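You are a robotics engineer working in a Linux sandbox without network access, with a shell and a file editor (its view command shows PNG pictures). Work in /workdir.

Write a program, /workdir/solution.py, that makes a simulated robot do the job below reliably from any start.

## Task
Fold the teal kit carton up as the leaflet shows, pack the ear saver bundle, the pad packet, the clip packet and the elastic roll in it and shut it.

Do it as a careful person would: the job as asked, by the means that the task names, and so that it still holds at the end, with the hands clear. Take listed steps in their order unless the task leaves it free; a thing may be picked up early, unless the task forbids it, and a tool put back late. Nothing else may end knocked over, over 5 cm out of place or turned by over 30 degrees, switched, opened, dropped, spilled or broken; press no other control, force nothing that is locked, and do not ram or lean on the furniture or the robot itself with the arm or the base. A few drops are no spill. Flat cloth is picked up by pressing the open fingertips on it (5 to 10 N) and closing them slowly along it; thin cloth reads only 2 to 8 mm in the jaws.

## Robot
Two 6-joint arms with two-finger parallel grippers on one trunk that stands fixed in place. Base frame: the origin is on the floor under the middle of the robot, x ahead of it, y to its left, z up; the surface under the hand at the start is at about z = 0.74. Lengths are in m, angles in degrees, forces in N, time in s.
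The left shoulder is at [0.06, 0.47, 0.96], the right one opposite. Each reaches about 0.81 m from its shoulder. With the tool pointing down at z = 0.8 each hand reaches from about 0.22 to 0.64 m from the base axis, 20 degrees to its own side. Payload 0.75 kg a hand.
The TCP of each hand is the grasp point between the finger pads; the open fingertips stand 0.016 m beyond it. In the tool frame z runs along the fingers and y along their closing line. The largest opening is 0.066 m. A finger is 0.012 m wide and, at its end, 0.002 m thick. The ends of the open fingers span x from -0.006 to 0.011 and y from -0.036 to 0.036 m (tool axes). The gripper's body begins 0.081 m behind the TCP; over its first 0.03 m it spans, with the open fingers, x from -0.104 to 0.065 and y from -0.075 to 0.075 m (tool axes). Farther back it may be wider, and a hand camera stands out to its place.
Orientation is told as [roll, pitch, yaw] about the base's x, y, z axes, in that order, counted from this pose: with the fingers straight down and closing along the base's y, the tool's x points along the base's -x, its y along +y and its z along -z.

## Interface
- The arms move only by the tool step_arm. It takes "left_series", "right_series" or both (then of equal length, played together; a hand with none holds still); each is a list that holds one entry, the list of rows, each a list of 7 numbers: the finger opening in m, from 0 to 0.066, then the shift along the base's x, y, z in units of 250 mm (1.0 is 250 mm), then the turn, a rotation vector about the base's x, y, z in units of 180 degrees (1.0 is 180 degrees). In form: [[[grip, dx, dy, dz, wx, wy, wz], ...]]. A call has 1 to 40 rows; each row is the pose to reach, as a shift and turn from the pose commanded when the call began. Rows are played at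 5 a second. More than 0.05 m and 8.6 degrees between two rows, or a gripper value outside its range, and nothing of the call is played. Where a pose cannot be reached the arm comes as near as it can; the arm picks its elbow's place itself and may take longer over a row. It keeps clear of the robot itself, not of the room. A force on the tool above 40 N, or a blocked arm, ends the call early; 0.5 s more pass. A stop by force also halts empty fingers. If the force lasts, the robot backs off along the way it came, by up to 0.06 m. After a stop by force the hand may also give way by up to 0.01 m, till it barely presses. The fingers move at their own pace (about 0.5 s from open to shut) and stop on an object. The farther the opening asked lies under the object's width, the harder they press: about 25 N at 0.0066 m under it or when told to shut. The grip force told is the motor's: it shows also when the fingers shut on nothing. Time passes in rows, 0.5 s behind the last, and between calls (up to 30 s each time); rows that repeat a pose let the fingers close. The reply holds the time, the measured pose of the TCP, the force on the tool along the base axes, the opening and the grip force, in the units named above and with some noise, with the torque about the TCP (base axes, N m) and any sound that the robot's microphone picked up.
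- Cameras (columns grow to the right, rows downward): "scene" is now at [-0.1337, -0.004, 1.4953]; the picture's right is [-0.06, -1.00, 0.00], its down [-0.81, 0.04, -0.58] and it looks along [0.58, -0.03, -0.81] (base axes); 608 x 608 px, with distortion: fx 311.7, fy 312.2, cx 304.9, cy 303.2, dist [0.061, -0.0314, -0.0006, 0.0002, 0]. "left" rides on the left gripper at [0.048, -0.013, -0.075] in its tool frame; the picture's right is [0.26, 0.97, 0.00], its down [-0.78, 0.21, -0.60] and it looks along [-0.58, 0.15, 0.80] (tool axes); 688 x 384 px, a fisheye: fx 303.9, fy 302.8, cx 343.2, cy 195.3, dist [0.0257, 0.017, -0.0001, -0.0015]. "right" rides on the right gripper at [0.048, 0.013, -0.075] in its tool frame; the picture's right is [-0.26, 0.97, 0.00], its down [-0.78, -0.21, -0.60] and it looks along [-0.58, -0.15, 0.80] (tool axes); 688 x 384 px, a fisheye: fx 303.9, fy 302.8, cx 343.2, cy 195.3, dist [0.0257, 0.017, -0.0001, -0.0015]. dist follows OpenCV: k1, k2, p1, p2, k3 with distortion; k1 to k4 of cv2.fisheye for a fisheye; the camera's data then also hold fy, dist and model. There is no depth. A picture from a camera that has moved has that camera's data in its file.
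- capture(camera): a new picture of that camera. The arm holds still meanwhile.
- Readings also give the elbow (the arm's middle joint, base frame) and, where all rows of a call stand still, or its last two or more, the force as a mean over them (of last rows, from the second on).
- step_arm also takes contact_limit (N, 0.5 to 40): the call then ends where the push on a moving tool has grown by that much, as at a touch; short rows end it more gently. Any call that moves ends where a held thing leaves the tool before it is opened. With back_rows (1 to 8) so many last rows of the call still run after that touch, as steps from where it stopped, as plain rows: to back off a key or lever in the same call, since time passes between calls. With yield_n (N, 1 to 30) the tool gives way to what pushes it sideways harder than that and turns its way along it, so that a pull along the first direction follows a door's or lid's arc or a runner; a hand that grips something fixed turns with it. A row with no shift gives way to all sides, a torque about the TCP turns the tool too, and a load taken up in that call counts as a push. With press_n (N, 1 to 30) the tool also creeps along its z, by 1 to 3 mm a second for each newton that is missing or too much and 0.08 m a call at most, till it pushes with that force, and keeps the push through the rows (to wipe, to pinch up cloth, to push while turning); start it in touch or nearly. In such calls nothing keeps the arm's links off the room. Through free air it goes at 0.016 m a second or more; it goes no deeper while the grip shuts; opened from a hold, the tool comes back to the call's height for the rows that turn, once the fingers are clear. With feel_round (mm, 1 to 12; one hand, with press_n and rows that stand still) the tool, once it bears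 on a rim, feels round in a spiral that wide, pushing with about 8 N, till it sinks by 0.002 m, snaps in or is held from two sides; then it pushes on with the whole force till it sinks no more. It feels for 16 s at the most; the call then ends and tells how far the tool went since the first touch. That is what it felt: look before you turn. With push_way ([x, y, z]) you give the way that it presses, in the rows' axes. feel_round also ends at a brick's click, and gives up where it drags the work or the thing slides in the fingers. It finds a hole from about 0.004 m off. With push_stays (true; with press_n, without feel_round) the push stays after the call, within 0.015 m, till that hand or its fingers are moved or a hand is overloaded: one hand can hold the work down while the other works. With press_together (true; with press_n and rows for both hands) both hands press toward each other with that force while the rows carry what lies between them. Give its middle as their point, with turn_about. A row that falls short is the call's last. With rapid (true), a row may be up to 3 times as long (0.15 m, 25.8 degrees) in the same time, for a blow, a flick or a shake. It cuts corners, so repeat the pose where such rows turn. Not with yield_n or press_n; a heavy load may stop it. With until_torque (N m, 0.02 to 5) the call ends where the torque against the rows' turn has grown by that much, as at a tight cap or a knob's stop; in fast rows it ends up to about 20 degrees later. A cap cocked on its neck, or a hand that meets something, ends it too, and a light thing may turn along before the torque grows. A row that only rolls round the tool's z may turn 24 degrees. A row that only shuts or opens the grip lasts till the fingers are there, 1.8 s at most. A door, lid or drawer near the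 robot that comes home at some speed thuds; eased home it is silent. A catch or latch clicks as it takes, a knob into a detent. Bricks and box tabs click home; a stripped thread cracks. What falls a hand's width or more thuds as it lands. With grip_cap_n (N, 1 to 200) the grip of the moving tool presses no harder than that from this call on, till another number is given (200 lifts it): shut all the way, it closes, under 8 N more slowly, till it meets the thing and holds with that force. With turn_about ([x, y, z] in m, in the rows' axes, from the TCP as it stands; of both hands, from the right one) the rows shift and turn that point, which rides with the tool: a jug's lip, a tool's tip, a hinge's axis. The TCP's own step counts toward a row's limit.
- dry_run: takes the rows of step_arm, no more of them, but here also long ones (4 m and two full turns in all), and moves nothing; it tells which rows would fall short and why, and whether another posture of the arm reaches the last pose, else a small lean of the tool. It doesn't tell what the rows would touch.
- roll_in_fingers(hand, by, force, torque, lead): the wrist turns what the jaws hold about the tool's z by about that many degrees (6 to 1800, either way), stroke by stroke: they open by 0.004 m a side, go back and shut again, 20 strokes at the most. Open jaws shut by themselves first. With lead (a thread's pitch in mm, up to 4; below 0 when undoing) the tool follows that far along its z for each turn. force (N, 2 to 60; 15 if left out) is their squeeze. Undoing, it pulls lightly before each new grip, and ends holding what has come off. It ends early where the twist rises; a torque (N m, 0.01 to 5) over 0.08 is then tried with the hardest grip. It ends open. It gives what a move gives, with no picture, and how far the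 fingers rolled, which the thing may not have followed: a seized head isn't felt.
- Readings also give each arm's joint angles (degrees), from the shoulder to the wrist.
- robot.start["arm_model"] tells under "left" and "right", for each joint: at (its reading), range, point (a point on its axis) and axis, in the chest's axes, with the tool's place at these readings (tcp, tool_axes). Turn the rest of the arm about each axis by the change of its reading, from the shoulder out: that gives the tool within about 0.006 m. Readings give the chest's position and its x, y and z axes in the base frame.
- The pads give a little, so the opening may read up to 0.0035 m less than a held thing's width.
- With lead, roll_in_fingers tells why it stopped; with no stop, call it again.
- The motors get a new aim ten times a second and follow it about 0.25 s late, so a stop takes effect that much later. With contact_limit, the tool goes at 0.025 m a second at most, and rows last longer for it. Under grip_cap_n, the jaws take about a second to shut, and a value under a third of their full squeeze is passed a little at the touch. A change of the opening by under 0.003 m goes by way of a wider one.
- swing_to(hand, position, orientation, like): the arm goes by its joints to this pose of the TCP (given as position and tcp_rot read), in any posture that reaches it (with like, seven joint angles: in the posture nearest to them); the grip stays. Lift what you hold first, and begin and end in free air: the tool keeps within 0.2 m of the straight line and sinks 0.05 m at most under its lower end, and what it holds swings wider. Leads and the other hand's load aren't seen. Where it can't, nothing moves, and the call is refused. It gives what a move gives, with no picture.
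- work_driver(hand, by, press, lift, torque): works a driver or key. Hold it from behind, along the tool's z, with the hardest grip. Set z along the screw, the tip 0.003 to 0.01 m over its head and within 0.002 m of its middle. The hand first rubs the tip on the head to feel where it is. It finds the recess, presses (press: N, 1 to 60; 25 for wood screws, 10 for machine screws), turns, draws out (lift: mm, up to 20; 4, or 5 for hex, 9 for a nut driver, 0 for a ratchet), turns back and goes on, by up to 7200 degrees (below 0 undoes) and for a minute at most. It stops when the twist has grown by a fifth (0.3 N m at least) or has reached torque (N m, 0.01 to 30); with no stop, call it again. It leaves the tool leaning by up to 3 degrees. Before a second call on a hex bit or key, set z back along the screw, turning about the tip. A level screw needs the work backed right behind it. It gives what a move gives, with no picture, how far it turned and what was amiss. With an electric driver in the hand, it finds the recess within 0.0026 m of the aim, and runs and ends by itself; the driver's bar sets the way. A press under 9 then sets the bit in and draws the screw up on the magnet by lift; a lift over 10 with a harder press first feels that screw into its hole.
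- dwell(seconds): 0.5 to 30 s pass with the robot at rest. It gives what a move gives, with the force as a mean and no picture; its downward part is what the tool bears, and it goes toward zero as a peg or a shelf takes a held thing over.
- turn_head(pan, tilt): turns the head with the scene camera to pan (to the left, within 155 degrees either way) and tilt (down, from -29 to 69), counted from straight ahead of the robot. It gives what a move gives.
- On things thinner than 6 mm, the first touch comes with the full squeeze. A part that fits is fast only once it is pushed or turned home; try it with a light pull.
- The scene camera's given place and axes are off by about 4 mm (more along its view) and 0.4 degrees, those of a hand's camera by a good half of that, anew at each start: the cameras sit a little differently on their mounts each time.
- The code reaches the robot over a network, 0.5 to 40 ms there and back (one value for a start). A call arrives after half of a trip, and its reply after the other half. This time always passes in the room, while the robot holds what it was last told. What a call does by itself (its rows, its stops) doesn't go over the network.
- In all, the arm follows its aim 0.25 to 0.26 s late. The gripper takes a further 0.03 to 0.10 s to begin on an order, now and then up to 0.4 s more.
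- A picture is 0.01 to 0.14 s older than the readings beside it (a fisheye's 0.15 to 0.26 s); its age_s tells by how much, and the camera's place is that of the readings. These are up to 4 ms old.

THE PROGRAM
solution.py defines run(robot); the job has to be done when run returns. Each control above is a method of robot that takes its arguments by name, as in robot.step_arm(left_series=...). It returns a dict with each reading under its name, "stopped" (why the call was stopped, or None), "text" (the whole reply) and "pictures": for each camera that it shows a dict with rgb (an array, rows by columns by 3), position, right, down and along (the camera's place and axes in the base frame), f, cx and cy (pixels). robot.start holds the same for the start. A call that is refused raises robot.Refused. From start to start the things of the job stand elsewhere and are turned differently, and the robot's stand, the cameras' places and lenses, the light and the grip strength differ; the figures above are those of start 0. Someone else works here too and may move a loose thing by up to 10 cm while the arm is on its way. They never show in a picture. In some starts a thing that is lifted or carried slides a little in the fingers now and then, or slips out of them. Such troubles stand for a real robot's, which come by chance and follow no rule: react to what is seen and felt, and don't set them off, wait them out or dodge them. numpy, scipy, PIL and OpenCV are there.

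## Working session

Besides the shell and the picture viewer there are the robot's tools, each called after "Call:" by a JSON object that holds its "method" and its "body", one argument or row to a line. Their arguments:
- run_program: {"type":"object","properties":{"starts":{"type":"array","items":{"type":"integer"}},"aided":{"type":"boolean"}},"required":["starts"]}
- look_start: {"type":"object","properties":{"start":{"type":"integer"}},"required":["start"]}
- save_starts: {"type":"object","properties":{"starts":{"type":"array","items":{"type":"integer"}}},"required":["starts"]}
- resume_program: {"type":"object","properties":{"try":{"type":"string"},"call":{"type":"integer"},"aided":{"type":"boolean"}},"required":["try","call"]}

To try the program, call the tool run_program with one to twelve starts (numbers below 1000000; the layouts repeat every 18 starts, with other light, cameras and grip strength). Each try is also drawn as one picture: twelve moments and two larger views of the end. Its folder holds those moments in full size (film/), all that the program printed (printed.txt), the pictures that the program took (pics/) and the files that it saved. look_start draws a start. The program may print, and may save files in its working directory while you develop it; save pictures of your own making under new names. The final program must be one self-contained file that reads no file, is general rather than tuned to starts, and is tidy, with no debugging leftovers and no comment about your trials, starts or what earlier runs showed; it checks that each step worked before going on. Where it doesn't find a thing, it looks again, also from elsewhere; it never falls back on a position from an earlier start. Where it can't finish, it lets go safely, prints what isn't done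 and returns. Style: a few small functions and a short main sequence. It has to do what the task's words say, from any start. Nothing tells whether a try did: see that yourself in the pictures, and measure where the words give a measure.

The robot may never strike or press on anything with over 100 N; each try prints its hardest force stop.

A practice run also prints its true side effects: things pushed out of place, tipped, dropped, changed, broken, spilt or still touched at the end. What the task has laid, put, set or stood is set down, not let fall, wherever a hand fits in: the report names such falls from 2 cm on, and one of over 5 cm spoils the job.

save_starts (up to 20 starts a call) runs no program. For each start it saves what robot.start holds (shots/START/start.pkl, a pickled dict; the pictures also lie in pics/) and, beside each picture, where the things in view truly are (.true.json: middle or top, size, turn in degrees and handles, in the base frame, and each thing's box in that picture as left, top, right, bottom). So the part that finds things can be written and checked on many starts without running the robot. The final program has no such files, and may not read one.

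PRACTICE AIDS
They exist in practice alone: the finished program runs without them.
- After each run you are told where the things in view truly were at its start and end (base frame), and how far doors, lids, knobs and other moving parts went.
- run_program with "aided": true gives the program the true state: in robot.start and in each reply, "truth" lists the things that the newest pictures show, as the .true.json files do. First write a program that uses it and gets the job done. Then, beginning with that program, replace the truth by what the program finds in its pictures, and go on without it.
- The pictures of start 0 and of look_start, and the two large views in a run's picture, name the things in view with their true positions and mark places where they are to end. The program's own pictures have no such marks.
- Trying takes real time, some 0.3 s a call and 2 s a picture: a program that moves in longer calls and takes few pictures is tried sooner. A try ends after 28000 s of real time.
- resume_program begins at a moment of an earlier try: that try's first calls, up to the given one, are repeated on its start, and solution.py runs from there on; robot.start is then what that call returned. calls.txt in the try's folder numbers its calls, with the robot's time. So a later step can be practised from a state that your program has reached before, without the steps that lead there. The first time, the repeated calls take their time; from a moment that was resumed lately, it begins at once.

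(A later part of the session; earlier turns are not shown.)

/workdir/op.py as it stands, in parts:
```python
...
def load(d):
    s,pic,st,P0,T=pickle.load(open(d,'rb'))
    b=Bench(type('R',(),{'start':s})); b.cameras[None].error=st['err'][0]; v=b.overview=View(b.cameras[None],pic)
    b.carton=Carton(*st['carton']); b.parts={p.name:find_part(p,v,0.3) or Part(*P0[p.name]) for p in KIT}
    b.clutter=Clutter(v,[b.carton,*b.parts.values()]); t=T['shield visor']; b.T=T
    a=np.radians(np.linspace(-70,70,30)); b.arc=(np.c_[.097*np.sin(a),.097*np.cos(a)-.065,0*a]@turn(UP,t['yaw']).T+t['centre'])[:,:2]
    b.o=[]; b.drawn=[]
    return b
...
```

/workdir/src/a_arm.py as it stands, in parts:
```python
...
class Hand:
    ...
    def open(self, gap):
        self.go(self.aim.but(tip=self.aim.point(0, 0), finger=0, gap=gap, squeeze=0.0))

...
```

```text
start 439: the program ran to its end; ended at 834 s after 400 calls; force stops 1, the hardest at 40 N; side effects: none; picture: runs/126_start439/film.png
truly, at the start (base frame, m): teal kit carton middle [0.392, -0.112, 0.741], turned 157.0 degrees; ear saver bundle middle [0.268, 0.258, 0.75], turned 41.0 degrees; teal kit carton inside top [0.392, -0.113, 0.743], turned 157.0 degrees; pad packet middle [0.545, 0.148, 0.751], turned -6.0 degrees; clip packet middle [0.456, 0.219, 0.751], turned -101.0 degrees; elastic roll middle [0.308, 0.144, 0.75], turned 180.0 degrees; teal kit carton right side middle [0.279, -0.064, 0.741], turned to 0.0 degrees (shut 90.0, open 0.0); shield visor middle [0.499, 0.49, 0.82], turned -93.0 degrees; teal kit carton back wall middle [0.343, -0.23, 0.741], turned to -0.0 degrees (shut 90.0, open 0.0); teal kit carton right back ear middle [0.229, -0.182, 0.741], turned to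 0.0 degrees (shut 90.0, open 0.0); teal kit carton front wall middle [0.442, 0.006, 0.741], turned to -0.0 degrees (shut 90.0, open 0.0); teal kit carton right front ear middle [0.329, 0.054, 0.741], turned to -0.0 degrees (shut 90.0, open 0.0); teal kit carton wall top middle [0.454, 0.034, 0.741], turned to -0.0 degrees (shut 90.0, open 0.0); teal kit carton left side middle [0.506, -0.16, 0.741], turned to 0.0 degrees (shut 90.0, open 0.0); chin guard middle [0.391, 0.49, 0.747], turned -88.0 degrees; teal kit carton inner wall middle [0.465, 0.061, 0.741], turned to 0.0 degrees (shut 90.0, open 0.0)
truly, at the end (base frame, m): teal kit carton middle [0.368, -0.019, 0.741], turned 176.0 degrees; teal kit carton inside top [0.368, -0.021, 0.743], turned 176.0 degrees; wide pad middle [0.245, 0.38, 0.749], turned -85.0 degrees; wide pad middle [0.245, 0.45, 0.749], turned -88.0 degrees; temple pad middle [0.3, 0.515, 0.749], turned -86.0 degrees; chin guard middle [0.391, 0.49, 0.747], turned -88.0 degrees; wide pad middle [0.245, 0.52, 0.749], turned -94.0 degrees; shield visor middle [0.499, 0.49, 0.82], turned -93.0 degrees; temple pad middle [0.3, 0.58, 0.749], turned -93.0 degrees; wide pad middle [0.245, 0.59, 0.749], turned -87.0 degrees; teal kit carton back wall middle [0.36, -0.121, 0.768], turned to 87.7 degrees (shut 90.0, open 0.0); teal kit carton wall top middle [0.375, 0.079, 0.794], turned to 92.2 degrees (shut 90.0, open 0.0); teal kit carton front wall middle [0.375, 0.082, 0.768], turned to 89.5 degrees (shut 90.0, open 0.0); teal kit carton inner wall middle [0.375, 0.075, 0.768], turned to 87.0 degrees (shut 90.0, open 0.0); teal kit carton lid flap middle [0.374, 0.071, 0.769], turned to 86.6 degrees (shut 90.0, open 0.0); teal kit carton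 lid middle [0.367, -0.026, 0.793], turned to 93.2 degrees (shut 90.0, open 0.0)
truly, parts that move: teal kit carton right side turns from 90 (shut) to 0 (open) degrees: 0 at the start, 0 to 150.1 on the way, 90.3 at the end; teal kit carton back wall turns from 90 (shut) to 0 (open) degrees: -0 at the start, -3.5 to 90.6 on the way, 87.7 at the end; teal kit carton right back ear turns from 90 (shut) to 0 (open) degrees: 0 at the start, -35.7 to 172 on the way, 89.5 at the end; teal kit carton front wall turns from 90 (shut) to 0 (open) degrees: -0 at the start, -0 to 90.5 on the way, 89.5 at the end; teal kit carton right front ear turns from 90 (shut) to 0 (open) degrees: -0 at the start, -35.2 to 151.7 on the way, 89.6 at the end; teal kit carton wall top turns from 90 (shut) to 0 (open) degrees: -0 at the start, -0.1 to 96.2 on the way, 92.2 at the end; teal kit carton left side turns from 90 (shut) to 0 (open) degrees: 0 at the start, -0.3 to 143.3 on the way, 90.7 at the end; teal kit carton inner wall turns from 90 (shut) to 0 (open) degrees: 0 at the start, -0.1 to 109.7 on the way, 87 at the end
The carton is folded, packed and shut.

start 440: the program ran to its end; ended at 973 s after 499 calls; force stops 0; side effects: none; picture: runs/126_start440/film.png
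truly, at the start (base frame, m): teal kit carton middle [0.487, -0.317, 0.741], turned -175.0 degrees; ear saver bundle middle [0.326, 0.026, 0.75], turned 69.0 degrees; teal kit carton inside top [0.487, -0.319, 0.743], turned -175.0 degrees; pad packet middle [0.435, 0.163, 0.751], turned -114.0 degrees; clip packet middle [0.591, 0.047, 0.751], turned 133.0 degrees; elastic roll middle [0.506, 0.036, 0.75], turned 82.0 degrees; teal kit carton right front ear middle [0.354, -0.201, 0.741], turned to -0.0 degrees (shut 90.0, open 0.0); wide pad middle [0.295, 0.23, 0.749], turned -85.0 degrees; teal kit carton right side middle [0.364, -0.328, 0.741], turned to 0.0 degrees (shut 90.0, open 0.0); teal kit carton front wall middle [0.476, -0.189, 0.741], turned to -0.0 degrees (shut 90.0, open 0.0); teal kit carton wall top middle [0.474, -0.16, 0.741], turned to -0.0 degrees (shut 90.0, open 0.0); teal kit carton inner wall middle [0.471, -0.13, 0.741], turned to 0.0 degrees (shut 90.0, open 0.0); wide pad middle [0.295, 0.3, 0.749], turned -88.0 degrees; teal kit carton left front ear middle [0.599, -0.18, 0.741], turned to -0.0 degrees (shut 90.0, open 0.0); teal kit carton right back ear middle [0.375, -0.455, 0.741], turned to 0.0 degrees (shut 90.0, open 0.0); shield visor middle [0.549, 0.34, 0.82], turned -93.0 degrees
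truly, at the end (base frame, m): teal kit carton middle [0.381, -0.01, 0.741], turned 179.0 degrees; teal kit carton inside top [0.381, -0.012, 0.743], turned 179.0 degrees; wide pad middle [0.295, 0.37, 0.749], turned -94.0 degrees; wide pad middle [0.295, 0.44, 0.749], turned -87.0 degrees; temple pad middle [0.35, 0.43, 0.749], turned -93.0 degrees; temple pad middle [0.35, 0.365, 0.749], turned -86.0 degrees; wide pad middle [0.295, 0.3, 0.749], turned -88.0 degrees; chin guard middle [0.441, 0.34, 0.747], turned -88.0 degrees; wide pad middle [0.295, 0.23, 0.749], turned -85.0 degrees; shield visor middle [0.549, 0.34, 0.82], turned -93.0 degrees; teal kit carton back wall middle [0.38, -0.113, 0.768], turned to 87.8 degrees (shut 90.0, open 0.0); teal kit carton wall top middle [0.383, 0.088, 0.794], turned to 91.2 degrees (shut 90.0, open 0.0); teal kit carton front wall middle [0.383, 0.092, 0.768], turned to 89.5 degrees (shut 90.0, open 0.0); teal kit carton inner wall middle [0.382, 0.084, 0.768], turned to 88.1 degrees (shut 90.0, open 0.0); teal kit carton lid middle [0.381, -0.017, 0.792], turned to 93.9 degrees (shut 90.0, open 0.0); teal kit carton right lid wing middle [0.292, -0.013, 0.771], turned to 97.5 degrees (shut 90.0, open 0.0)
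truly, parts that move: teal kit carton right front ear turns from 90 (shut) to 0 (open) degrees: -0 at the start, -30.9 to 151 on the way, 89.6 at the end; teal kit carton right side turns from 90 (shut) to 0 (open) degrees: 0 at the start, -0.1 to 148.9 on the way, 91 at the end; teal kit carton front wall turns from 90 (shut) to 0 (open) degrees: -0 at the start, -0 to 90.5 on the way, 89.5 at the end; teal kit carton wall top turns from 90 (shut) to 0 (open) degrees: -0 at the start, -0.1 to 95.9 on the way, 91.2 at the end; teal kit carton inner wall turns from 90 (shut) to 0 (open) degrees: 0 at the start, -0.1 to 108.9 on the way, 88.1 at the end; teal kit carton left front ear turns from 90 (shut) to 0 (open) degrees: -0 at the start, -13.5 to 153.1 on the way, 89.6 at the end; teal kit carton right back ear turns from 90 (shut) to 0 (open) degrees: 0 at the start, -31.4 to 172 on the way, 89.5 at the end; teal kit carton back wall turns from 90 (shut) to 0 (open) degrees: -0 at the start, -3.3 to 90.5 on the way, 87.8 at the end
The carton is folded, packed and shut.

start 441: the program ran to its end; ended at 897 s after 454 calls; force stops 2, the hardest at 40 N; side effects: none; picture: runs/126_start441/film.png
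truly, at the start (base frame, m): teal kit carton middle [0.416, -0.192, 0.741], turned 147.0 degrees; ear saver bundle middle [0.381, 0.146, 0.75], turned -176.0 degrees; teal kit carton inside top [0.415, -0.194, 0.743], turned 147.0 degrees; pad packet middle [0.519, 0.286, 0.751], turned 116.0 degrees; clip packet middle [0.238, 0.269, 0.751], turned -61.0 degrees; elastic roll middle [0.574, 0.088, 0.75], turned -160.0 degrees; teal kit carton right side middle [0.313, -0.125, 0.741], turned to 0.0 degrees (shut 90.0, open 0.0); teal kit carton right back ear middle [0.243, -0.232, 0.741], turned to 0.0 degrees (shut 90.0, open 0.0); teal kit carton right front ear middle [0.383, -0.018, 0.741], turned to -0.0 degrees (shut 90.0, open 0.0); teal kit carton back wall middle [0.346, -0.3, 0.741], turned to -0.0 degrees (shut 90.0, open 0.0); teal kit carton front wall middle [0.486, -0.085, 0.741], turned to -0.0 degrees (shut 90.0, open 0.0); teal kit carton wall top middle [0.503, -0.06, 0.741], turned to -0.0 degrees (shut 90.0, open 0.0); wide pad middle [0.245, 0.38, 0.749], turned -85.0 degrees; teal kit carton inner wall middle [0.519, -0.036, 0.741], turned to 0.0 degrees (shut 90.0, open 0.0); teal kit carton left side middle [0.519, -0.26, 0.741], turned to 0.0 degrees (shut 90.0, open 0.0); teal kit carton right lid wing middle [0.182, -0.344, 0.741], turned to 0.0 degrees (shut 90.0, open 0.0)
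truly, at the end (base frame, m): teal kit carton middle [0.368, -0.018, 0.741], turned 179.0 degrees; teal kit carton inside top [0.368, -0.02, 0.743], turned 179.0 degrees; wide pad middle [0.245, 0.38, 0.749], turned -85.0 degrees; wide pad middle [0.245, 0.45, 0.749], turned -88.0 degrees; temple pad middle [0.3, 0.515, 0.749], turned -86.0 degrees; wide pad middle [0.245, 0.52, 0.749], turned -94.0 degrees; chin guard middle [0.391, 0.49, 0.747], turned -88.0 degrees; shield visor middle [0.499, 0.49, 0.82], turned -93.0 degrees; temple pad middle [0.3, 0.58, 0.749], turned -93.0 degrees; wide pad middle [0.245, 0.59, 0.749], turned -87.0 degrees; teal kit carton right back ear middle [0.298, -0.114, 0.768], turned to 89.5 degrees (shut 90.0, open 0.0); teal kit carton back wall middle [0.365, -0.12, 0.768], turned to 87.8 degrees (shut 90.0, open 0.0); teal kit carton wall top middle [0.37, 0.081, 0.794], turned to 91.8 degrees (shut 90.0, open 0.0); teal kit carton front wall middle [0.371, 0.084, 0.768], turned to 89.5 degrees (shut 90.0, open 0.0); teal kit carton inner wall middle [0.37, 0.077, 0.768], turned to 87.5 degrees (shut 90.0, open 0.0); teal kit carton lid middle [0.368, -0.025, 0.792], turned to 93.6 degrees (shut 90.0, open 0.0)
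truly, parts that move: teal kit carton right side turns from 90 (shut) to 0 (open) degrees: 0 at the start, -0.1 to 149.1 on the way, 89.9 at the end; teal kit carton right back ear turns from 90 (shut) to 0 (open) degrees: 0 at the start, -36.4 to 172 on the way, 89.5 at the end; teal kit carton right front ear turns from 90 (shut) to 0 (open) degrees: -0 at the start, -36.4 to 154.5 on the way, 89.6 at the end; teal kit carton back wall turns from 90 (shut) to 0 (open) degrees: -0 at the start, -3.3 to 90.5 on the way, 87.8 at the end; teal kit carton front wall turns from 90 (shut) to 0 (open) degrees: -0 at the start, -0 to 90.5 on the way, 89.5 at the end; teal kit carton wall top turns from 90 (shut) to 0 (open) degrees: -0 at the start, -0.1 to 95.5 on the way, 91.8 at the end; teal kit carton inner wall turns from 90 (shut) to 0 (open) degrees: 0 at the start, -0.1 to 109.9 on the way, 87.5 at the end; teal kit carton left side turns from 90 (shut) to 0 (open) degrees: 0 at the start, -0.1 to 143.8 on the way, 90.7 at the end
The carton is folded, packed and shut.

start 442: the program ran to its end; ended at 841 s after 422 calls; force stops 2, the hardest at 40 N; side effects: none; picture: runs/126_start442/film.png
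truly, at the start (base frame, m): teal kit carton middle [0.315, -0.141, 0.741], turned -176.0 degrees; ear saver bundle middle [0.256, 0.166, 0.75], turned 128.0 degrees; teal kit carton inside top [0.315, -0.142, 0.743], turned -176.0 degrees; pad packet middle [0.483, 0.163, 0.751], turned 15.0 degrees; clip packet middle [0.577, 0.136, 0.751], turned -96.0 degrees; elastic roll middle [0.552, 0.015, 0.75], turned -52.0 degrees; teal kit carton left side middle [0.438, -0.133, 0.741], turned to 0.0 degrees (shut 90.0, open 0.0); teal kit carton left front ear middle [0.43, -0.006, 0.741], turned to -0.0 degrees (shut 90.0, open 0.0); teal kit carton left back ear middle [0.446, -0.26, 0.741], turned to 0.0 degrees (shut 90.0, open 0.0); teal kit carton front wall middle [0.307, -0.013, 0.741], turned to -0.0 degrees (shut 90.0, open 0.0); teal kit carton back wall middle [0.323, -0.269, 0.741], turned to -0.0 degrees (shut 90.0, open 0.0); teal kit carton wall top middle [0.305, 0.017, 0.741], turned to -0.0 degrees (shut 90.0, open 0.0); teal kit carton inner wall middle [0.303, 0.046, 0.741], turned to 0.0 degrees (shut 90.0, open 0.0); teal kit carton right side middle [0.192, -0.148, 0.741], turned to 0.0 degrees (shut 90.0, open 0.0); teal kit carton right front ear middle [0.184, -0.021, 0.741], turned to -0.0 degrees (shut 90.0, open 0.0); teal kit carton right back ear middle [0.2, -0.276, 0.741], turned to 0.0 degrees (shut 90.0, open 0.0)
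truly, at the end (base frame, m): teal kit carton middle [0.376, -0.01, 0.741], turned 179.0 degrees; teal kit carton inside top [0.375, -0.012, 0.743], turned 179.0 degrees; wide pad middle [0.245, 0.38, 0.749], turned -85.0 degrees; wide pad middle [0.245, 0.45, 0.749], turned -88.0 degrees; temple pad middle [0.3, 0.515, 0.749], turned -86.0 degrees; chin guard middle [0.391, 0.49, 0.747], turned -88.0 degrees; wide pad middle [0.245, 0.52, 0.749], turned -94.0 degrees; shield visor middle [0.499, 0.49, 0.82], turned -93.0 degrees; temple pad middle [0.3, 0.58, 0.749], turned -93.0 degrees; wide pad middle [0.245, 0.59, 0.749], turned -87.0 degrees; teal kit carton back wall middle [0.374, -0.113, 0.768], turned to 87.8 degrees (shut 90.0, open 0.0); teal kit carton wall top middle [0.377, 0.088, 0.794], turned to 91.4 degrees (shut 90.0, open 0.0); teal kit carton front wall middle [0.377, 0.092, 0.768], turned to 89.5 degrees (shut 90.0, open 0.0); teal kit carton inner wall middle [0.377, 0.085, 0.768], turned to 87.8 degrees (shut 90.0, open 0.0); teal kit carton lid middle [0.375, -0.017, 0.792], turned to 93.8 degrees (shut 90.0, open 0.0); teal kit carton right lid wing middle [0.287, -0.013, 0.771], turned to 99.0 degrees (shut 90.0, open 0.0)
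truly, parts that move: teal kit carton left side turns from 90 (shut) to 0 (open) degrees: 0 at the start, -0.1 to 143.7 on the way, 90.8 at the end; teal kit carton left front ear turns from 90 (shut) to 0 (open) degrees: -0 at the start, -16.5 to 152.5 on the way, 89.6 at the end; teal kit carton left back ear turns from 90 (shut) to 0 (open) degrees: 0 at the start, -16.8 to 172 on the way, 89.7 at the end; teal kit carton front wall turns from 90 (shut) to 0 (open) degrees: -0 at the start, -0.1 to 90.5 on the way, 89.5 at the end; teal kit carton back wall turns from 90 (shut) to 0 (open) degrees: -0 at the start, -1.2 to 90.5 on the way, 87.8 at the end; teal kit carton wall top turns from 90 (shut) to 0 (open) degrees: -0 at the start, -0.1 to 95.9 on the way, 91.4 at the end; teal kit carton inner wall turns from 90 (shut) to 0 (open) degrees: 0 at the start, -0.1 to 109.9 on the way, 87.8 at the end; teal kit carton right side turns from 90 (shut) to 0 (open) degrees: 0 at the start, -0.1 to 148.5 on the way, 91 at the end
The carton is folded, packed and shut.

start 443: the program ran to its end; ended at 853 s after 425 calls; force stops 0; side effects: none; picture: runs/126_start443/film.png
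truly, at the start (base frame, m): teal kit carton middle [0.391, -0.295, 0.741], turned -172.0 degrees; ear saver bundle middle [0.412, 0.113, 0.75], turned 125.0 degrees; teal kit carton inside top [0.391, -0.297, 0.743], turned -172.0 degrees; pad packet middle [0.528, 0.105, 0.751], turned -135.0 degrees; clip packet middle [0.264, 0.209, 0.751], turned -22.0 degrees; elastic roll middle [0.288, 0.068, 0.75], turned -68.0 degrees; teal kit carton front wall middle [0.373, -0.168, 0.741], turned to -0.0 degrees (shut 90.0, open 0.0); teal kit carton wall top middle [0.369, -0.139, 0.741], turned to -0.0 degrees (shut 90.0, open 0.0); teal kit carton inner wall middle [0.365, -0.11, 0.741], turned to 0.0 degrees (shut 90.0, open 0.0); teal kit carton right front ear middle [0.252, -0.186, 0.741], turned to -0.0 degrees (shut 90.0, open 0.0); teal kit carton left front ear middle [0.495, -0.153, 0.741], turned to -0.0 degrees (shut 90.0, open 0.0); teal kit carton right side middle [0.269, -0.312, 0.741], turned to 0.0 degrees (shut 90.0, open 0.0); teal kit carton left side middle [0.513, -0.279, 0.741], turned to 0.0 degrees (shut 90.0, open 0.0); leaflet middle [0.66, -0.273, 0.873], turned -92.0 degrees; teal kit carton back wall middle [0.408, -0.423, 0.741], turned to -0.0 degrees (shut 90.0, open 0.0); wide pad middle [0.245, 0.28, 0.749], turned -85.0 degrees
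truly, at the end (base frame, m): teal kit carton middle [0.374, -0.009, 0.741], turned 180.0 degrees; teal kit carton inside top [0.374, -0.011, 0.743], turned 180.0 degrees; temple pad middle [0.3, 0.415, 0.749], turned -86.0 degrees; wide pad middle [0.245, 0.42, 0.749], turned -94.0 degrees; wide pad middle [0.245, 0.35, 0.749], turned -88.0 degrees; temple pad middle [0.3, 0.48, 0.749], turned -93.0 degrees; wide pad middle [0.245, 0.49, 0.749], turned -87.0 degrees; chin guard middle [0.391, 0.39, 0.747], turned -88.0 degrees; wide pad middle [0.245, 0.28, 0.749], turned -85.0 degrees; shield visor middle [0.499, 0.39, 0.82], turned -93.0 degrees; teal kit carton back wall middle [0.374, -0.112, 0.768], turned to 87.8 degrees (shut 90.0, open 0.0); teal kit carton wall top middle [0.375, 0.089, 0.795], turned to 87.2 degrees (shut 90.0, open 0.0); teal kit carton front wall middle [0.375, 0.093, 0.768], turned to 89.5 degrees (shut 90.0, open 0.0); teal kit carton inner wall middle [0.375, 0.086, 0.769], turned to 92.0 degrees (shut 90.0, open 0.0); leaflet middle [0.685, -0.273, 0.873], turned -92.0 degrees; teal kit carton lid middle [0.374, -0.016, 0.792], turned to 93.7 degrees (shut 90.0, open 0.0)
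truly, parts that move: teal kit carton front wall turns from 90 (shut) to 0 (open) degrees: -0 at the start, -0 to 90.5 on the way, 89.5 at the end; teal kit carton wall top turns from 90 (shut) to 0 (open) degrees: -0 at the start, -0.1 to 96.5 on the way, 87.2 at the end; teal kit carton inner wall turns from 90 (shut) to 0 (open) degrees: 0 at the start, -0.1 to 109.1 on the way, 92 at the end; teal kit carton right front ear turns from 90 (shut) to 0 (open) degrees: -0 at the start, -34.2 to 149.4 on the way, 89.6 at the end; teal kit carton left front ear turns from 90 (shut) to 0 (open) degrees: -0 at the start, -11.5 to 151.8 on the way, 89.6 at the end; teal kit carton right side turns from 90 (shut) to 0 (open) degrees: 0 at the start, 0 to 149.7 on the way, 91.1 at the end; teal kit carton left side turns from 90 (shut) to 0 (open) degrees: 0 at the start, -0.1 to 141.6 on the way, 89.5 at the end; teal kit carton back wall turns from 90 (shut) to 0 (open) degrees: -0 at the start, -1.2 to 90.5 on the way, 87.8 at the end
The carton is folded, packed and shut.

start 444: the program ran to its end; ended at 921 s after 452 calls; force stops 2, the hardest at 40 N; side effects: none; picture: runs/126_start444/film.png
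truly, at the start (base frame, m): teal kit carton middle [0.493, -0.318, 0.741], turned 175.0 degrees; ear saver bundle middle [0.324, 0.075, 0.75], turned -142.0 degrees; teal kit carton inside top [0.493, -0.32, 0.743], turned 175.0 degrees; pad packet middle [0.482, 0.094, 0.751], turned -176.0 degrees; clip packet middle [0.574, -0.042, 0.751], turned -116.0 degrees; elastic roll middle [0.472, -0.047, 0.75], turned -58.0 degrees; wide pad middle [0.295, 0.23, 0.749], turned -85.0 degrees; teal kit carton right side middle [0.37, -0.307, 0.741], turned to 0.0 degrees (shut 90.0, open 0.0); teal kit carton right back ear middle [0.359, -0.434, 0.741], turned to 0.0 degrees (shut 90.0, open 0.0); teal kit carton back wall middle [0.481, -0.446, 0.741], turned to -0.0 degrees (shut 90.0, open 0.0); wide pad middle [0.295, 0.3, 0.749], turned -88.0 degrees; teal kit carton right front ear middle [0.382, -0.18, 0.741], turned to -0.0 degrees (shut 90.0, open 0.0); teal kit carton right lid wing middle [0.357, -0.562, 0.741], turned to 0.0 degrees (shut 90.0, open 0.0); teal kit carton front wall middle [0.505, -0.191, 0.741], turned to -0.0 degrees (shut 90.0, open 0.0); teal kit carton lid middle [0.47, -0.569, 0.741], turned to 0.0 degrees (shut 90.0, open 0.0); teal kit carton left side middle [0.616, -0.33, 0.741], turned to 0.0 degrees (shut 90.0, open 0.0)
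truly, at the end (base frame, m): teal kit carton middle [0.371, -0.02, 0.741], turned -180.0 degrees; teal kit carton inside top [0.371, -0.022, 0.743], turned -180.0 degrees; wide pad middle [0.295, 0.37, 0.749], turned -94.0 degrees; wide pad middle [0.295, 0.44, 0.749], turned -87.0 degrees; temple pad middle [0.35, 0.43, 0.749], turned -93.0 degrees; temple pad middle [0.35, 0.365, 0.749], turned -86.0 degrees; wide pad middle [0.295, 0.3, 0.749], turned -88.0 degrees; chin guard middle [0.441, 0.34, 0.747], turned -88.0 degrees; wide pad middle [0.295, 0.23, 0.749], turned -85.0 degrees; shield visor middle [0.549, 0.34, 0.82], turned -93.0 degrees; teal kit carton right back ear middle [0.303, -0.118, 0.768], turned to 89.5 degrees (shut 90.0, open 0.0); teal kit carton back wall middle [0.371, -0.123, 0.768], turned to 87.7 degrees (shut 90.0, open 0.0); teal kit carton wall top middle [0.371, 0.079, 0.795], turned to 89.5 degrees (shut 90.0, open 0.0); teal kit carton front wall middle [0.371, 0.082, 0.768], turned to 89.5 degrees (shut 90.0, open 0.0); teal kit carton inner wall middle [0.371, 0.075, 0.768], turned to 89.7 degrees (shut 90.0, open 0.0); teal kit carton lid flap middle [0.371, 0.07, 0.769], turned to 86.6 degrees (shut 90.0, open 0.0)
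truly, parts that move: teal kit carton right side turns from 90 (shut) to 0 (open) degrees: 0 at the start, 0 to 148.2 on the way, 89.4 at the end; teal kit carton right back ear turns from 90 (shut) to 0 (open) degrees: 0 at the start, -28.1 to 172 on the way, 89.5 at the end; teal kit carton back wall turns from 90 (shut) to 0 (open) degrees: -0 at the start, -0.6 to 90.5 on the way, 87.7 at the end; teal kit carton right front ear turns from 90 (shut) to 0 (open) degrees: -0 at the start, -27.8 to 152.3 on the way, 89.6 at the end; teal kit carton right lid wing turns from 90 (shut) to 0 (open) degrees: 0 at the start, 0 to 167.9 on the way, 96.3 at the end; teal kit carton front wall turns from 90 (shut) to 0 (open) degrees: -0 at the start, -0.3 to 90.5 on the way, 89.5 at the end; teal kit carton lid turns from 90 (shut) to 0 (open) degrees: 0 at the start, -1.5 to 93.2 on the way, 93.2 at the end; teal kit carton left side turns from 90 (shut) to 0 (open) degrees: 0 at the start, 0 to 144.4 on the way, 89.4 at the end
The carton is folded, packed and shut.

start 445: the program ran to its end; ended at 979 s after 483 calls; force stops 1, the hardest at 40 N; side effects: none; picture: runs/126_start445/film.png
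truly, at the start (base frame, m): teal kit carton middle [0.419, -0.347, 0.741], turned 159.0 degrees; ear saver bundle middle [0.415, 0.153, 0.75], turned -166.0 degrees; teal kit carton inside top [0.419, -0.349, 0.743], turned 159.0 degrees; pad packet middle [0.492, -0.039, 0.751], turned 26.0 degrees; clip packet middle [0.616, -0.043, 0.751], turned -139.0 degrees; elastic roll middle [0.37, -0.008, 0.75], turned -162.0 degrees; teal kit carton right front ear middle [0.349, -0.184, 0.741], turned to -0.0 degrees (shut 90.0, open 0.0); wide pad middle [0.295, 0.23, 0.749], turned -85.0 degrees; teal kit carton right side middle [0.304, -0.303, 0.741], turned to 0.0 degrees (shut 90.0, open 0.0); teal kit carton inner wall middle [0.486, -0.172, 0.741], turned to 0.0 degrees (shut 90.0, open 0.0); teal kit carton wall top middle [0.475, -0.199, 0.741], turned to -0.0 degrees (shut 90.0, open 0.0); teal kit carton right back ear middle [0.259, -0.423, 0.741], turned to 0.0 degrees (shut 90.0, open 0.0); teal kit carton back wall middle [0.374, -0.467, 0.741], turned to -0.0 degrees (shut 90.0, open 0.0); teal kit carton front wall middle [0.465, -0.227, 0.741], turned to -0.0 degrees (shut 90.0, open 0.0); wide pad middle [0.295, 0.3, 0.749], turned -88.0 degrees; teal kit carton left side middle [0.534, -0.391, 0.741], turned to 0.0 degrees (shut 90.0, open 0.0)
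truly, at the end (base frame, m): teal kit carton middle [0.372, -0.016, 0.741], turned 178.0 degrees; teal kit carton inside top [0.372, -0.017, 0.743], turned 178.0 degrees; wide pad middle [0.295, 0.37, 0.749], turned -94.0 degrees; wide pad middle [0.295, 0.44, 0.749], turned -87.0 degrees; temple pad middle [0.35, 0.43, 0.749], turned -93.0 degrees; temple pad middle [0.35, 0.365, 0.749], turned -86.0 degrees; wide pad middle [0.295, 0.3, 0.749], turned -88.0 degrees; chin guard middle [0.441, 0.34, 0.747], turned -88.0 degrees; wide pad middle [0.295, 0.23, 0.749], turned -85.0 degrees; shield visor middle [0.549, 0.34, 0.82], turned -93.0 degrees; teal kit carton back wall middle [0.368, -0.118, 0.768], turned to 87.8 degrees (shut 90.0, open 0.0); teal kit carton wall top middle [0.375, 0.083, 0.794], turned to 92.8 degrees (shut 90.0, open 0.0); teal kit carton front wall middle [0.375, 0.086, 0.768], turned to 89.5 degrees (shut 90.0, open 0.0); teal kit carton inner wall middle [0.375, 0.079, 0.768], turned to 86.5 degrees (shut 90.0, open 0.0); teal kit carton lid middle [0.371, -0.023, 0.792], turned to 93.9 degrees (shut 90.0, open 0.0); teal kit carton right lid wing middle [0.282, -0.017, 0.771], turned to 97.4 degrees (shut 90.0, open 0.0)
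truly, parts that move: teal kit carton right front ear turns from 90 (shut) to 0 (open) degrees: -0 at the start, -26.5 to 152.8 on the way, 89.6 at the end; teal kit carton right side turns from 90 (shut) to 0 (open) degrees: 0 at the start, -0.1 to 147.3 on the way, 91 at the end; teal kit carton inner wall turns from 90 (shut) to 0 (open) degrees: 0 at the start, 0 to 110.6 on the way, 86.5 at the end; teal kit carton wall top turns from 90 (shut) to 0 (open) degrees: -0 at the start, -0.1 to 95.8 on the way, 92.8 at the end; teal kit carton right back ear turns from 90 (shut) to 0 (open) degrees: 0 at the start, -26.8 to 172 on the way, 89.5 at the end; teal kit carton back wall turns from 90 (shut) to 0 (open) degrees: -0 at the start, -3.1 to 90.5 on the way, 87.8 at the end; teal kit carton front wall turns from 90 (shut) to 0 (open) degrees: -0 at the start, -0 to 90.5 on the way, 89.5 at the end; teal kit carton left side turns from 90 (shut) to 0 (open) degrees: 0 at the start, -0.1 to 143.9 on the way, 90.9 at the end
The carton is folded, packed and shut.

start 446: the program ran to its end; ended at 1012 s after 524 calls; force stops 2, the hardest at 40 N; side effects: none; picture: runs/126_start446/film.png
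truly, at the start (base frame, m): teal kit carton middle [0.41, -0.268, 0.741], turned -149.0 degrees; ear saver bundle middle [0.314, 0.107, 0.75], turned -76.0 degrees; teal kit carton inside top [0.411, -0.269, 0.743], turned -149.0 degrees; pad packet middle [0.519, -0.006, 0.751], turned -108.0 degrees; clip packet middle [0.425, 0.132, 0.751], turned -82.0 degrees; elastic roll middle [0.399, 0.039, 0.75], turned 87.0 degrees; teal kit carton front wall middle [0.343, -0.158, 0.741], turned to -0.0 degrees (shut 90.0, open 0.0); teal kit carton right side middle [0.305, -0.332, 0.741], turned to 0.0 degrees (shut 90.0, open 0.0); teal kit carton wall top middle [0.328, -0.133, 0.741], turned to -0.0 degrees (shut 90.0, open 0.0); teal kit carton left side middle [0.515, -0.204, 0.741], turned to 0.0 degrees (shut 90.0, open 0.0); teal kit carton right front ear middle [0.239, -0.223, 0.741], turned to -0.0 degrees (shut 90.0, open 0.0); teal kit carton inner wall middle [0.313, -0.108, 0.741], turned to 0.0 degrees (shut 90.0, open 0.0); teal kit carton back wall middle [0.476, -0.378, 0.741], turned to -0.0 degrees (shut 90.0, open 0.0); teal kit carton left front ear middle [0.449, -0.095, 0.741], turned to -0.0 degrees (shut 90.0, open 0.0); teal kit carton right back ear middle [0.371, -0.441, 0.741], turned to 0.0 degrees (shut 90.0, open 0.0); teal kit carton left back ear middle [0.581, -0.313, 0.741], turned to 0.0 degrees (shut 90.0, open 0.0)
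truly, at the end (base frame, m): teal kit carton middle [0.378, -0.013, 0.741], turned 179.0 degrees; teal kit carton inside top [0.377, -0.014, 0.743], turned 179.0 degrees; wide pad middle [0.295, 0.37, 0.749], turned -94.0 degrees; wide pad middle [0.295, 0.44, 0.749], turned -87.0 degrees; temple pad middle [0.35, 0.365, 0.749], turned -86.0 degrees; temple pad middle [0.35, 0.43, 0.749], turned -93.0 degrees; wide pad middle [0.295, 0.3, 0.749], turned -88.0 degrees; chin guard middle [0.441, 0.34, 0.747], turned -88.0 degrees; wide pad middle [0.295, 0.23, 0.749], turned -85.0 degrees; shield visor middle [0.549, 0.341, 0.82], turned -93.0 degrees; teal kit carton back wall middle [0.376, -0.115, 0.768], turned to 87.8 degrees (shut 90.0, open 0.0); teal kit carton wall top middle [0.379, 0.086, 0.794], turned to 90.9 degrees (shut 90.0, open 0.0); teal kit carton front wall middle [0.379, 0.089, 0.768], turned to 89.5 degrees (shut 90.0, open 0.0); teal kit carton inner wall middle [0.379, 0.082, 0.768], turned to 88.3 degrees (shut 90.0, open 0.0); teal kit carton lid middle [0.377, -0.02, 0.791], turned to 94.2 degrees (shut 90.0, open 0.0); teal kit carton right lid wing middle [0.289, -0.016, 0.77], turned to 98.3 degrees (shut 90.0, open 0.0)
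truly, parts that move: teal kit carton front wall turns from 90 (shut) to 0 (open) degrees: -0 at the start, -0 to 91.2 on the way, 89.5 at the end; teal kit carton right side turns from 90 (shut) to 0 (open) degrees: 0 at the start, -0.1 to 148.4 on the way, 91 at the end; teal kit carton wall top turns from 90 (shut) to 0 (open) degrees: -0 at the start, -0.1 to 96.6 on the way, 90.9 at the end; teal kit carton left side turns from 90 (shut) to 0 (open) degrees: 0 at the start, 0 to 137.2 on the way, 89.6 at the end; teal kit carton right front ear turns from 90 (shut) to 0 (open) degrees: -0 at the start, -28.3 to 150.7 on the way, 89.6 at the end; teal kit carton inner wall turns from 90 (shut) to 0 (open) degrees: 0 at the start, -0.1 to 107.4 on the way, 88.3 at the end; teal kit carton back wall turns from 90 (shut) to 0 (open) degrees: -0 at the start, -0.9 to 90.5 on the way, 87.8 at the end; teal kit carton left front ear turns from 90 (shut) to 0 (open) degrees: -0 at the start, -5.2 to 153.2 on the way, 89.6 at the end
The carton is folded, packed and shut.

start 447: the program ran to its end; ended at 907 s after 473 calls; force stops 0; side effects: none; picture: runs/126_start447/film.png
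truly, at the start (base frame, m): teal kit carton middle [0.357, -0.235, 0.741], turned -154.0 degrees; ear saver bundle middle [0.251, 0.267, 0.75], turned 177.0 degrees; teal kit carton inside top [0.358, -0.237, 0.743], turned -154.0 degrees; pad packet middle [0.485, 0.066, 0.751], turned -44.0 degrees; clip packet middle [0.224, 0.069, 0.751], turned -82.0 degrees; elastic roll middle [0.505, -0.046, 0.75], turned 139.0 degrees; teal kit carton left front ear middle [0.411, -0.066, 0.741], turned to -0.0 degrees (shut 90.0, open 0.0); teal kit carton inner wall middle [0.274, -0.067, 0.741], turned to 0.0 degrees (shut 90.0, open 0.0); teal kit carton wall top middle [0.287, -0.094, 0.741], turned to -0.0 degrees (shut 90.0, open 0.0); teal kit carton front wall middle [0.3, -0.12, 0.741], turned to -0.0 degrees (shut 90.0, open 0.0); teal kit carton right side middle [0.247, -0.29, 0.741], turned to 0.0 degrees (shut 90.0, open 0.0); teal kit carton left side middle [0.468, -0.18, 0.741], turned to 0.0 degrees (shut 90.0, open 0.0); teal kit carton back wall middle [0.414, -0.35, 0.741], turned to -0.0 degrees (shut 90.0, open 0.0); teal kit carton right front ear middle [0.19, -0.176, 0.741], turned to -0.0 degrees (shut 90.0, open 0.0); teal kit carton right back ear middle [0.304, -0.404, 0.741], turned to 0.0 degrees (shut 90.0, open 0.0); teal kit carton left back ear middle [0.524, -0.295, 0.741], turned to 0.0 degrees (shut 90.0, open 0.0)
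truly, at the end (base frame, m): teal kit carton middle [0.368, -0.013, 0.741], turned 178.0 degrees; teal kit carton inside top [0.368, -0.015, 0.743], turned 178.0 degrees; shield visor middle [0.449, 0.44, 0.82], turned -93.0 degrees; chin guard middle [0.341, 0.44, 0.747], turned -88.0 degrees; temple pad middle [0.25, 0.465, 0.749], turned -86.0 degrees; temple pad middle [0.25, 0.53, 0.749], turned -93.0 degrees; teal kit carton back wall middle [0.365, -0.116, 0.768], turned to 87.8 degrees (shut 90.0, open 0.0); teal kit carton wall top middle [0.372, 0.085, 0.794], turned to 91.7 degrees (shut 90.0, open 0.0); teal kit carton front wall middle [0.372, 0.088, 0.768], turned to 89.5 degrees (shut 90.0, open 0.0); teal kit carton inner wall middle [0.371, 0.081, 0.768], turned to 87.5 degrees (shut 90.0, open 0.0); teal kit carton lid middle [0.368, -0.02, 0.792], turned to 93.6 degrees (shut 90.0, open 0.0); teal kit carton right lid wing middle [0.279, -0.014, 0.771], turned to 97.4 degrees (shut 90.0, open 0.0); teal kit carton right side middle [0.272, -0.01, 0.768], turned to 90.8 degrees (shut 90.0, open 0.0)
truly, parts that move: teal kit carton left front ear turns from 90 (shut) to 0 (open) degrees: -0 at the start, -18.6 to 153.2 on the way, 89.6 at the end; teal kit carton inner wall turns from 90 (shut) to 0 (open) degrees: 0 at the start, -0.1 to 109.5 on the way, 87.5 at the end; teal kit carton wall top turns from 90 (shut) to 0 (open) degrees: -0 at the start, -0.1 to 95.9 on the way, 91.7 at the end; teal kit carton front wall turns from 90 (shut) to 0 (open) degrees: -0 at the start, -0 to 90.5 on the way, 89.5 at the end; teal kit carton right side turns from 90 (shut) to 0 (open) degrees: 0 at the start, -0.1 to 150.3 on the way, 90.8 at the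 end; teal kit carton left side turns from 90 (shut) to 0 (open) degrees: 0 at the start, 0 to 144.6 on the way, 90.7 at the end; teal kit carton back wall turns from 90 (shut) to 0 (open) degrees: -0 at the start, -3.2 to 90.5 on the way, 87.8 at the end; teal kit carton right front ear turns from 90 (shut) to 0 (open) degrees: -0 at the start, -36.4 to 151.6 on the way, 89.6 at the end
The carton is folded, packed and shut.
```

```bash
cd /workdir && cat > ends2.py <<'EOF'
import sys,glob,cv2,json,numpy as np
T=[]
def crop(f):
    c=json.load(open(f[:-3]+'json')); d=np.array([.375,-.02,.77])-c['position']; z=d@c['along']
    u,v=int(c['cx']+c['f']*(d@c['right'])/z),int(c['cy']+c['f']*(d@c['down'])/z)
    return cv2.resize(cv2.imread(f)[v-55:v+55,u-55:u+55],(220,220),interpolation=cv2.INTER_CUBIC)
for d in sorted(glob.glob('runs/126_*'))+['runs/124_start%d'%s for s in (426,427,429)]:
    S=sorted(glob.glob(d+'/pics/*_scene.png'))
    im=np.hstack([crop(S[-4]),crop(S[-1])]); cv2.putText(im,d[-3:],(3,18),0,.6,(0,0,255),2); T.append(im)
cv2.imwrite('pics/ends126.png',np.vstack([np.hstack(T[i:i+3]) for i in range(0,len(T),3)]))
EOF
python3 ends2.py
```

```text
(no output)
```

View /workdir/pics/ends126.png

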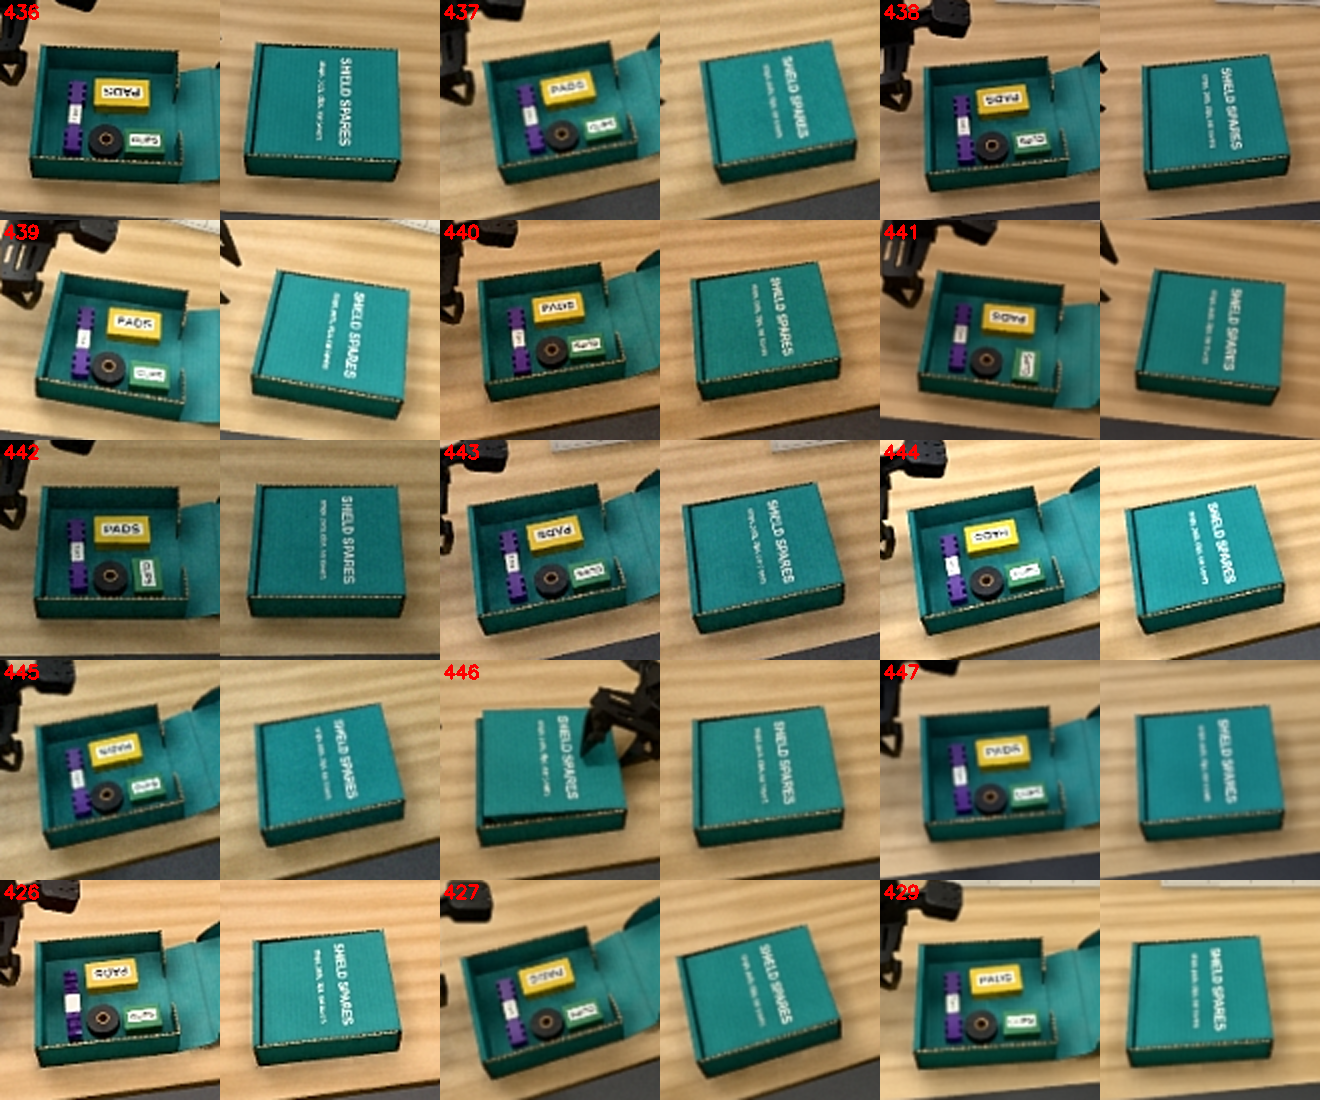

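```bash
cd /workdir && python3 - <<'EOF'
import glob,cv2,numpy as np
exec(open('ends2.py').read().split('for d in')[0])
S=sorted(glob.glob('runs/126_start446/pics/*_scene.png'))
a=np.hstack([crop(f) for f in S[-6:]])
L=sorted(glob.glob('runs/124_start426/pics/*_left.png'))[-26:-14]
ims=[cv2.putText(cv2.resize(cv2.imread(f),(330,184)),f[-12:-9],(3,18),0,.6,(0,0,255),2) for f in L]
cv2.imwrite('pics/chk.png',np.vstack([a]+[np.hstack(ims[i:i+4]) for i in (0,4,8)]))
EOF
cmp solution.py old/solution_124.py && cmp solution.py runs/126_start447/solution.py && echo final_ok; grep -n "open(\|import " solution.py | grep -v "\.open(\|def open"
```

```text
final_ok
2:import re
3:from collections import Counter, namedtuple
4:from contextlib import suppress
5:from functools import cached_property, partial
6:from itertools import islice, product
8:import cv2
9:import numpy as np
10:from scipy import ndimage
11:from scipy.optimize import least_squares
12:from scipy.spatial import cKDTree
13:from scipy.spatial.transform import Rotation
```

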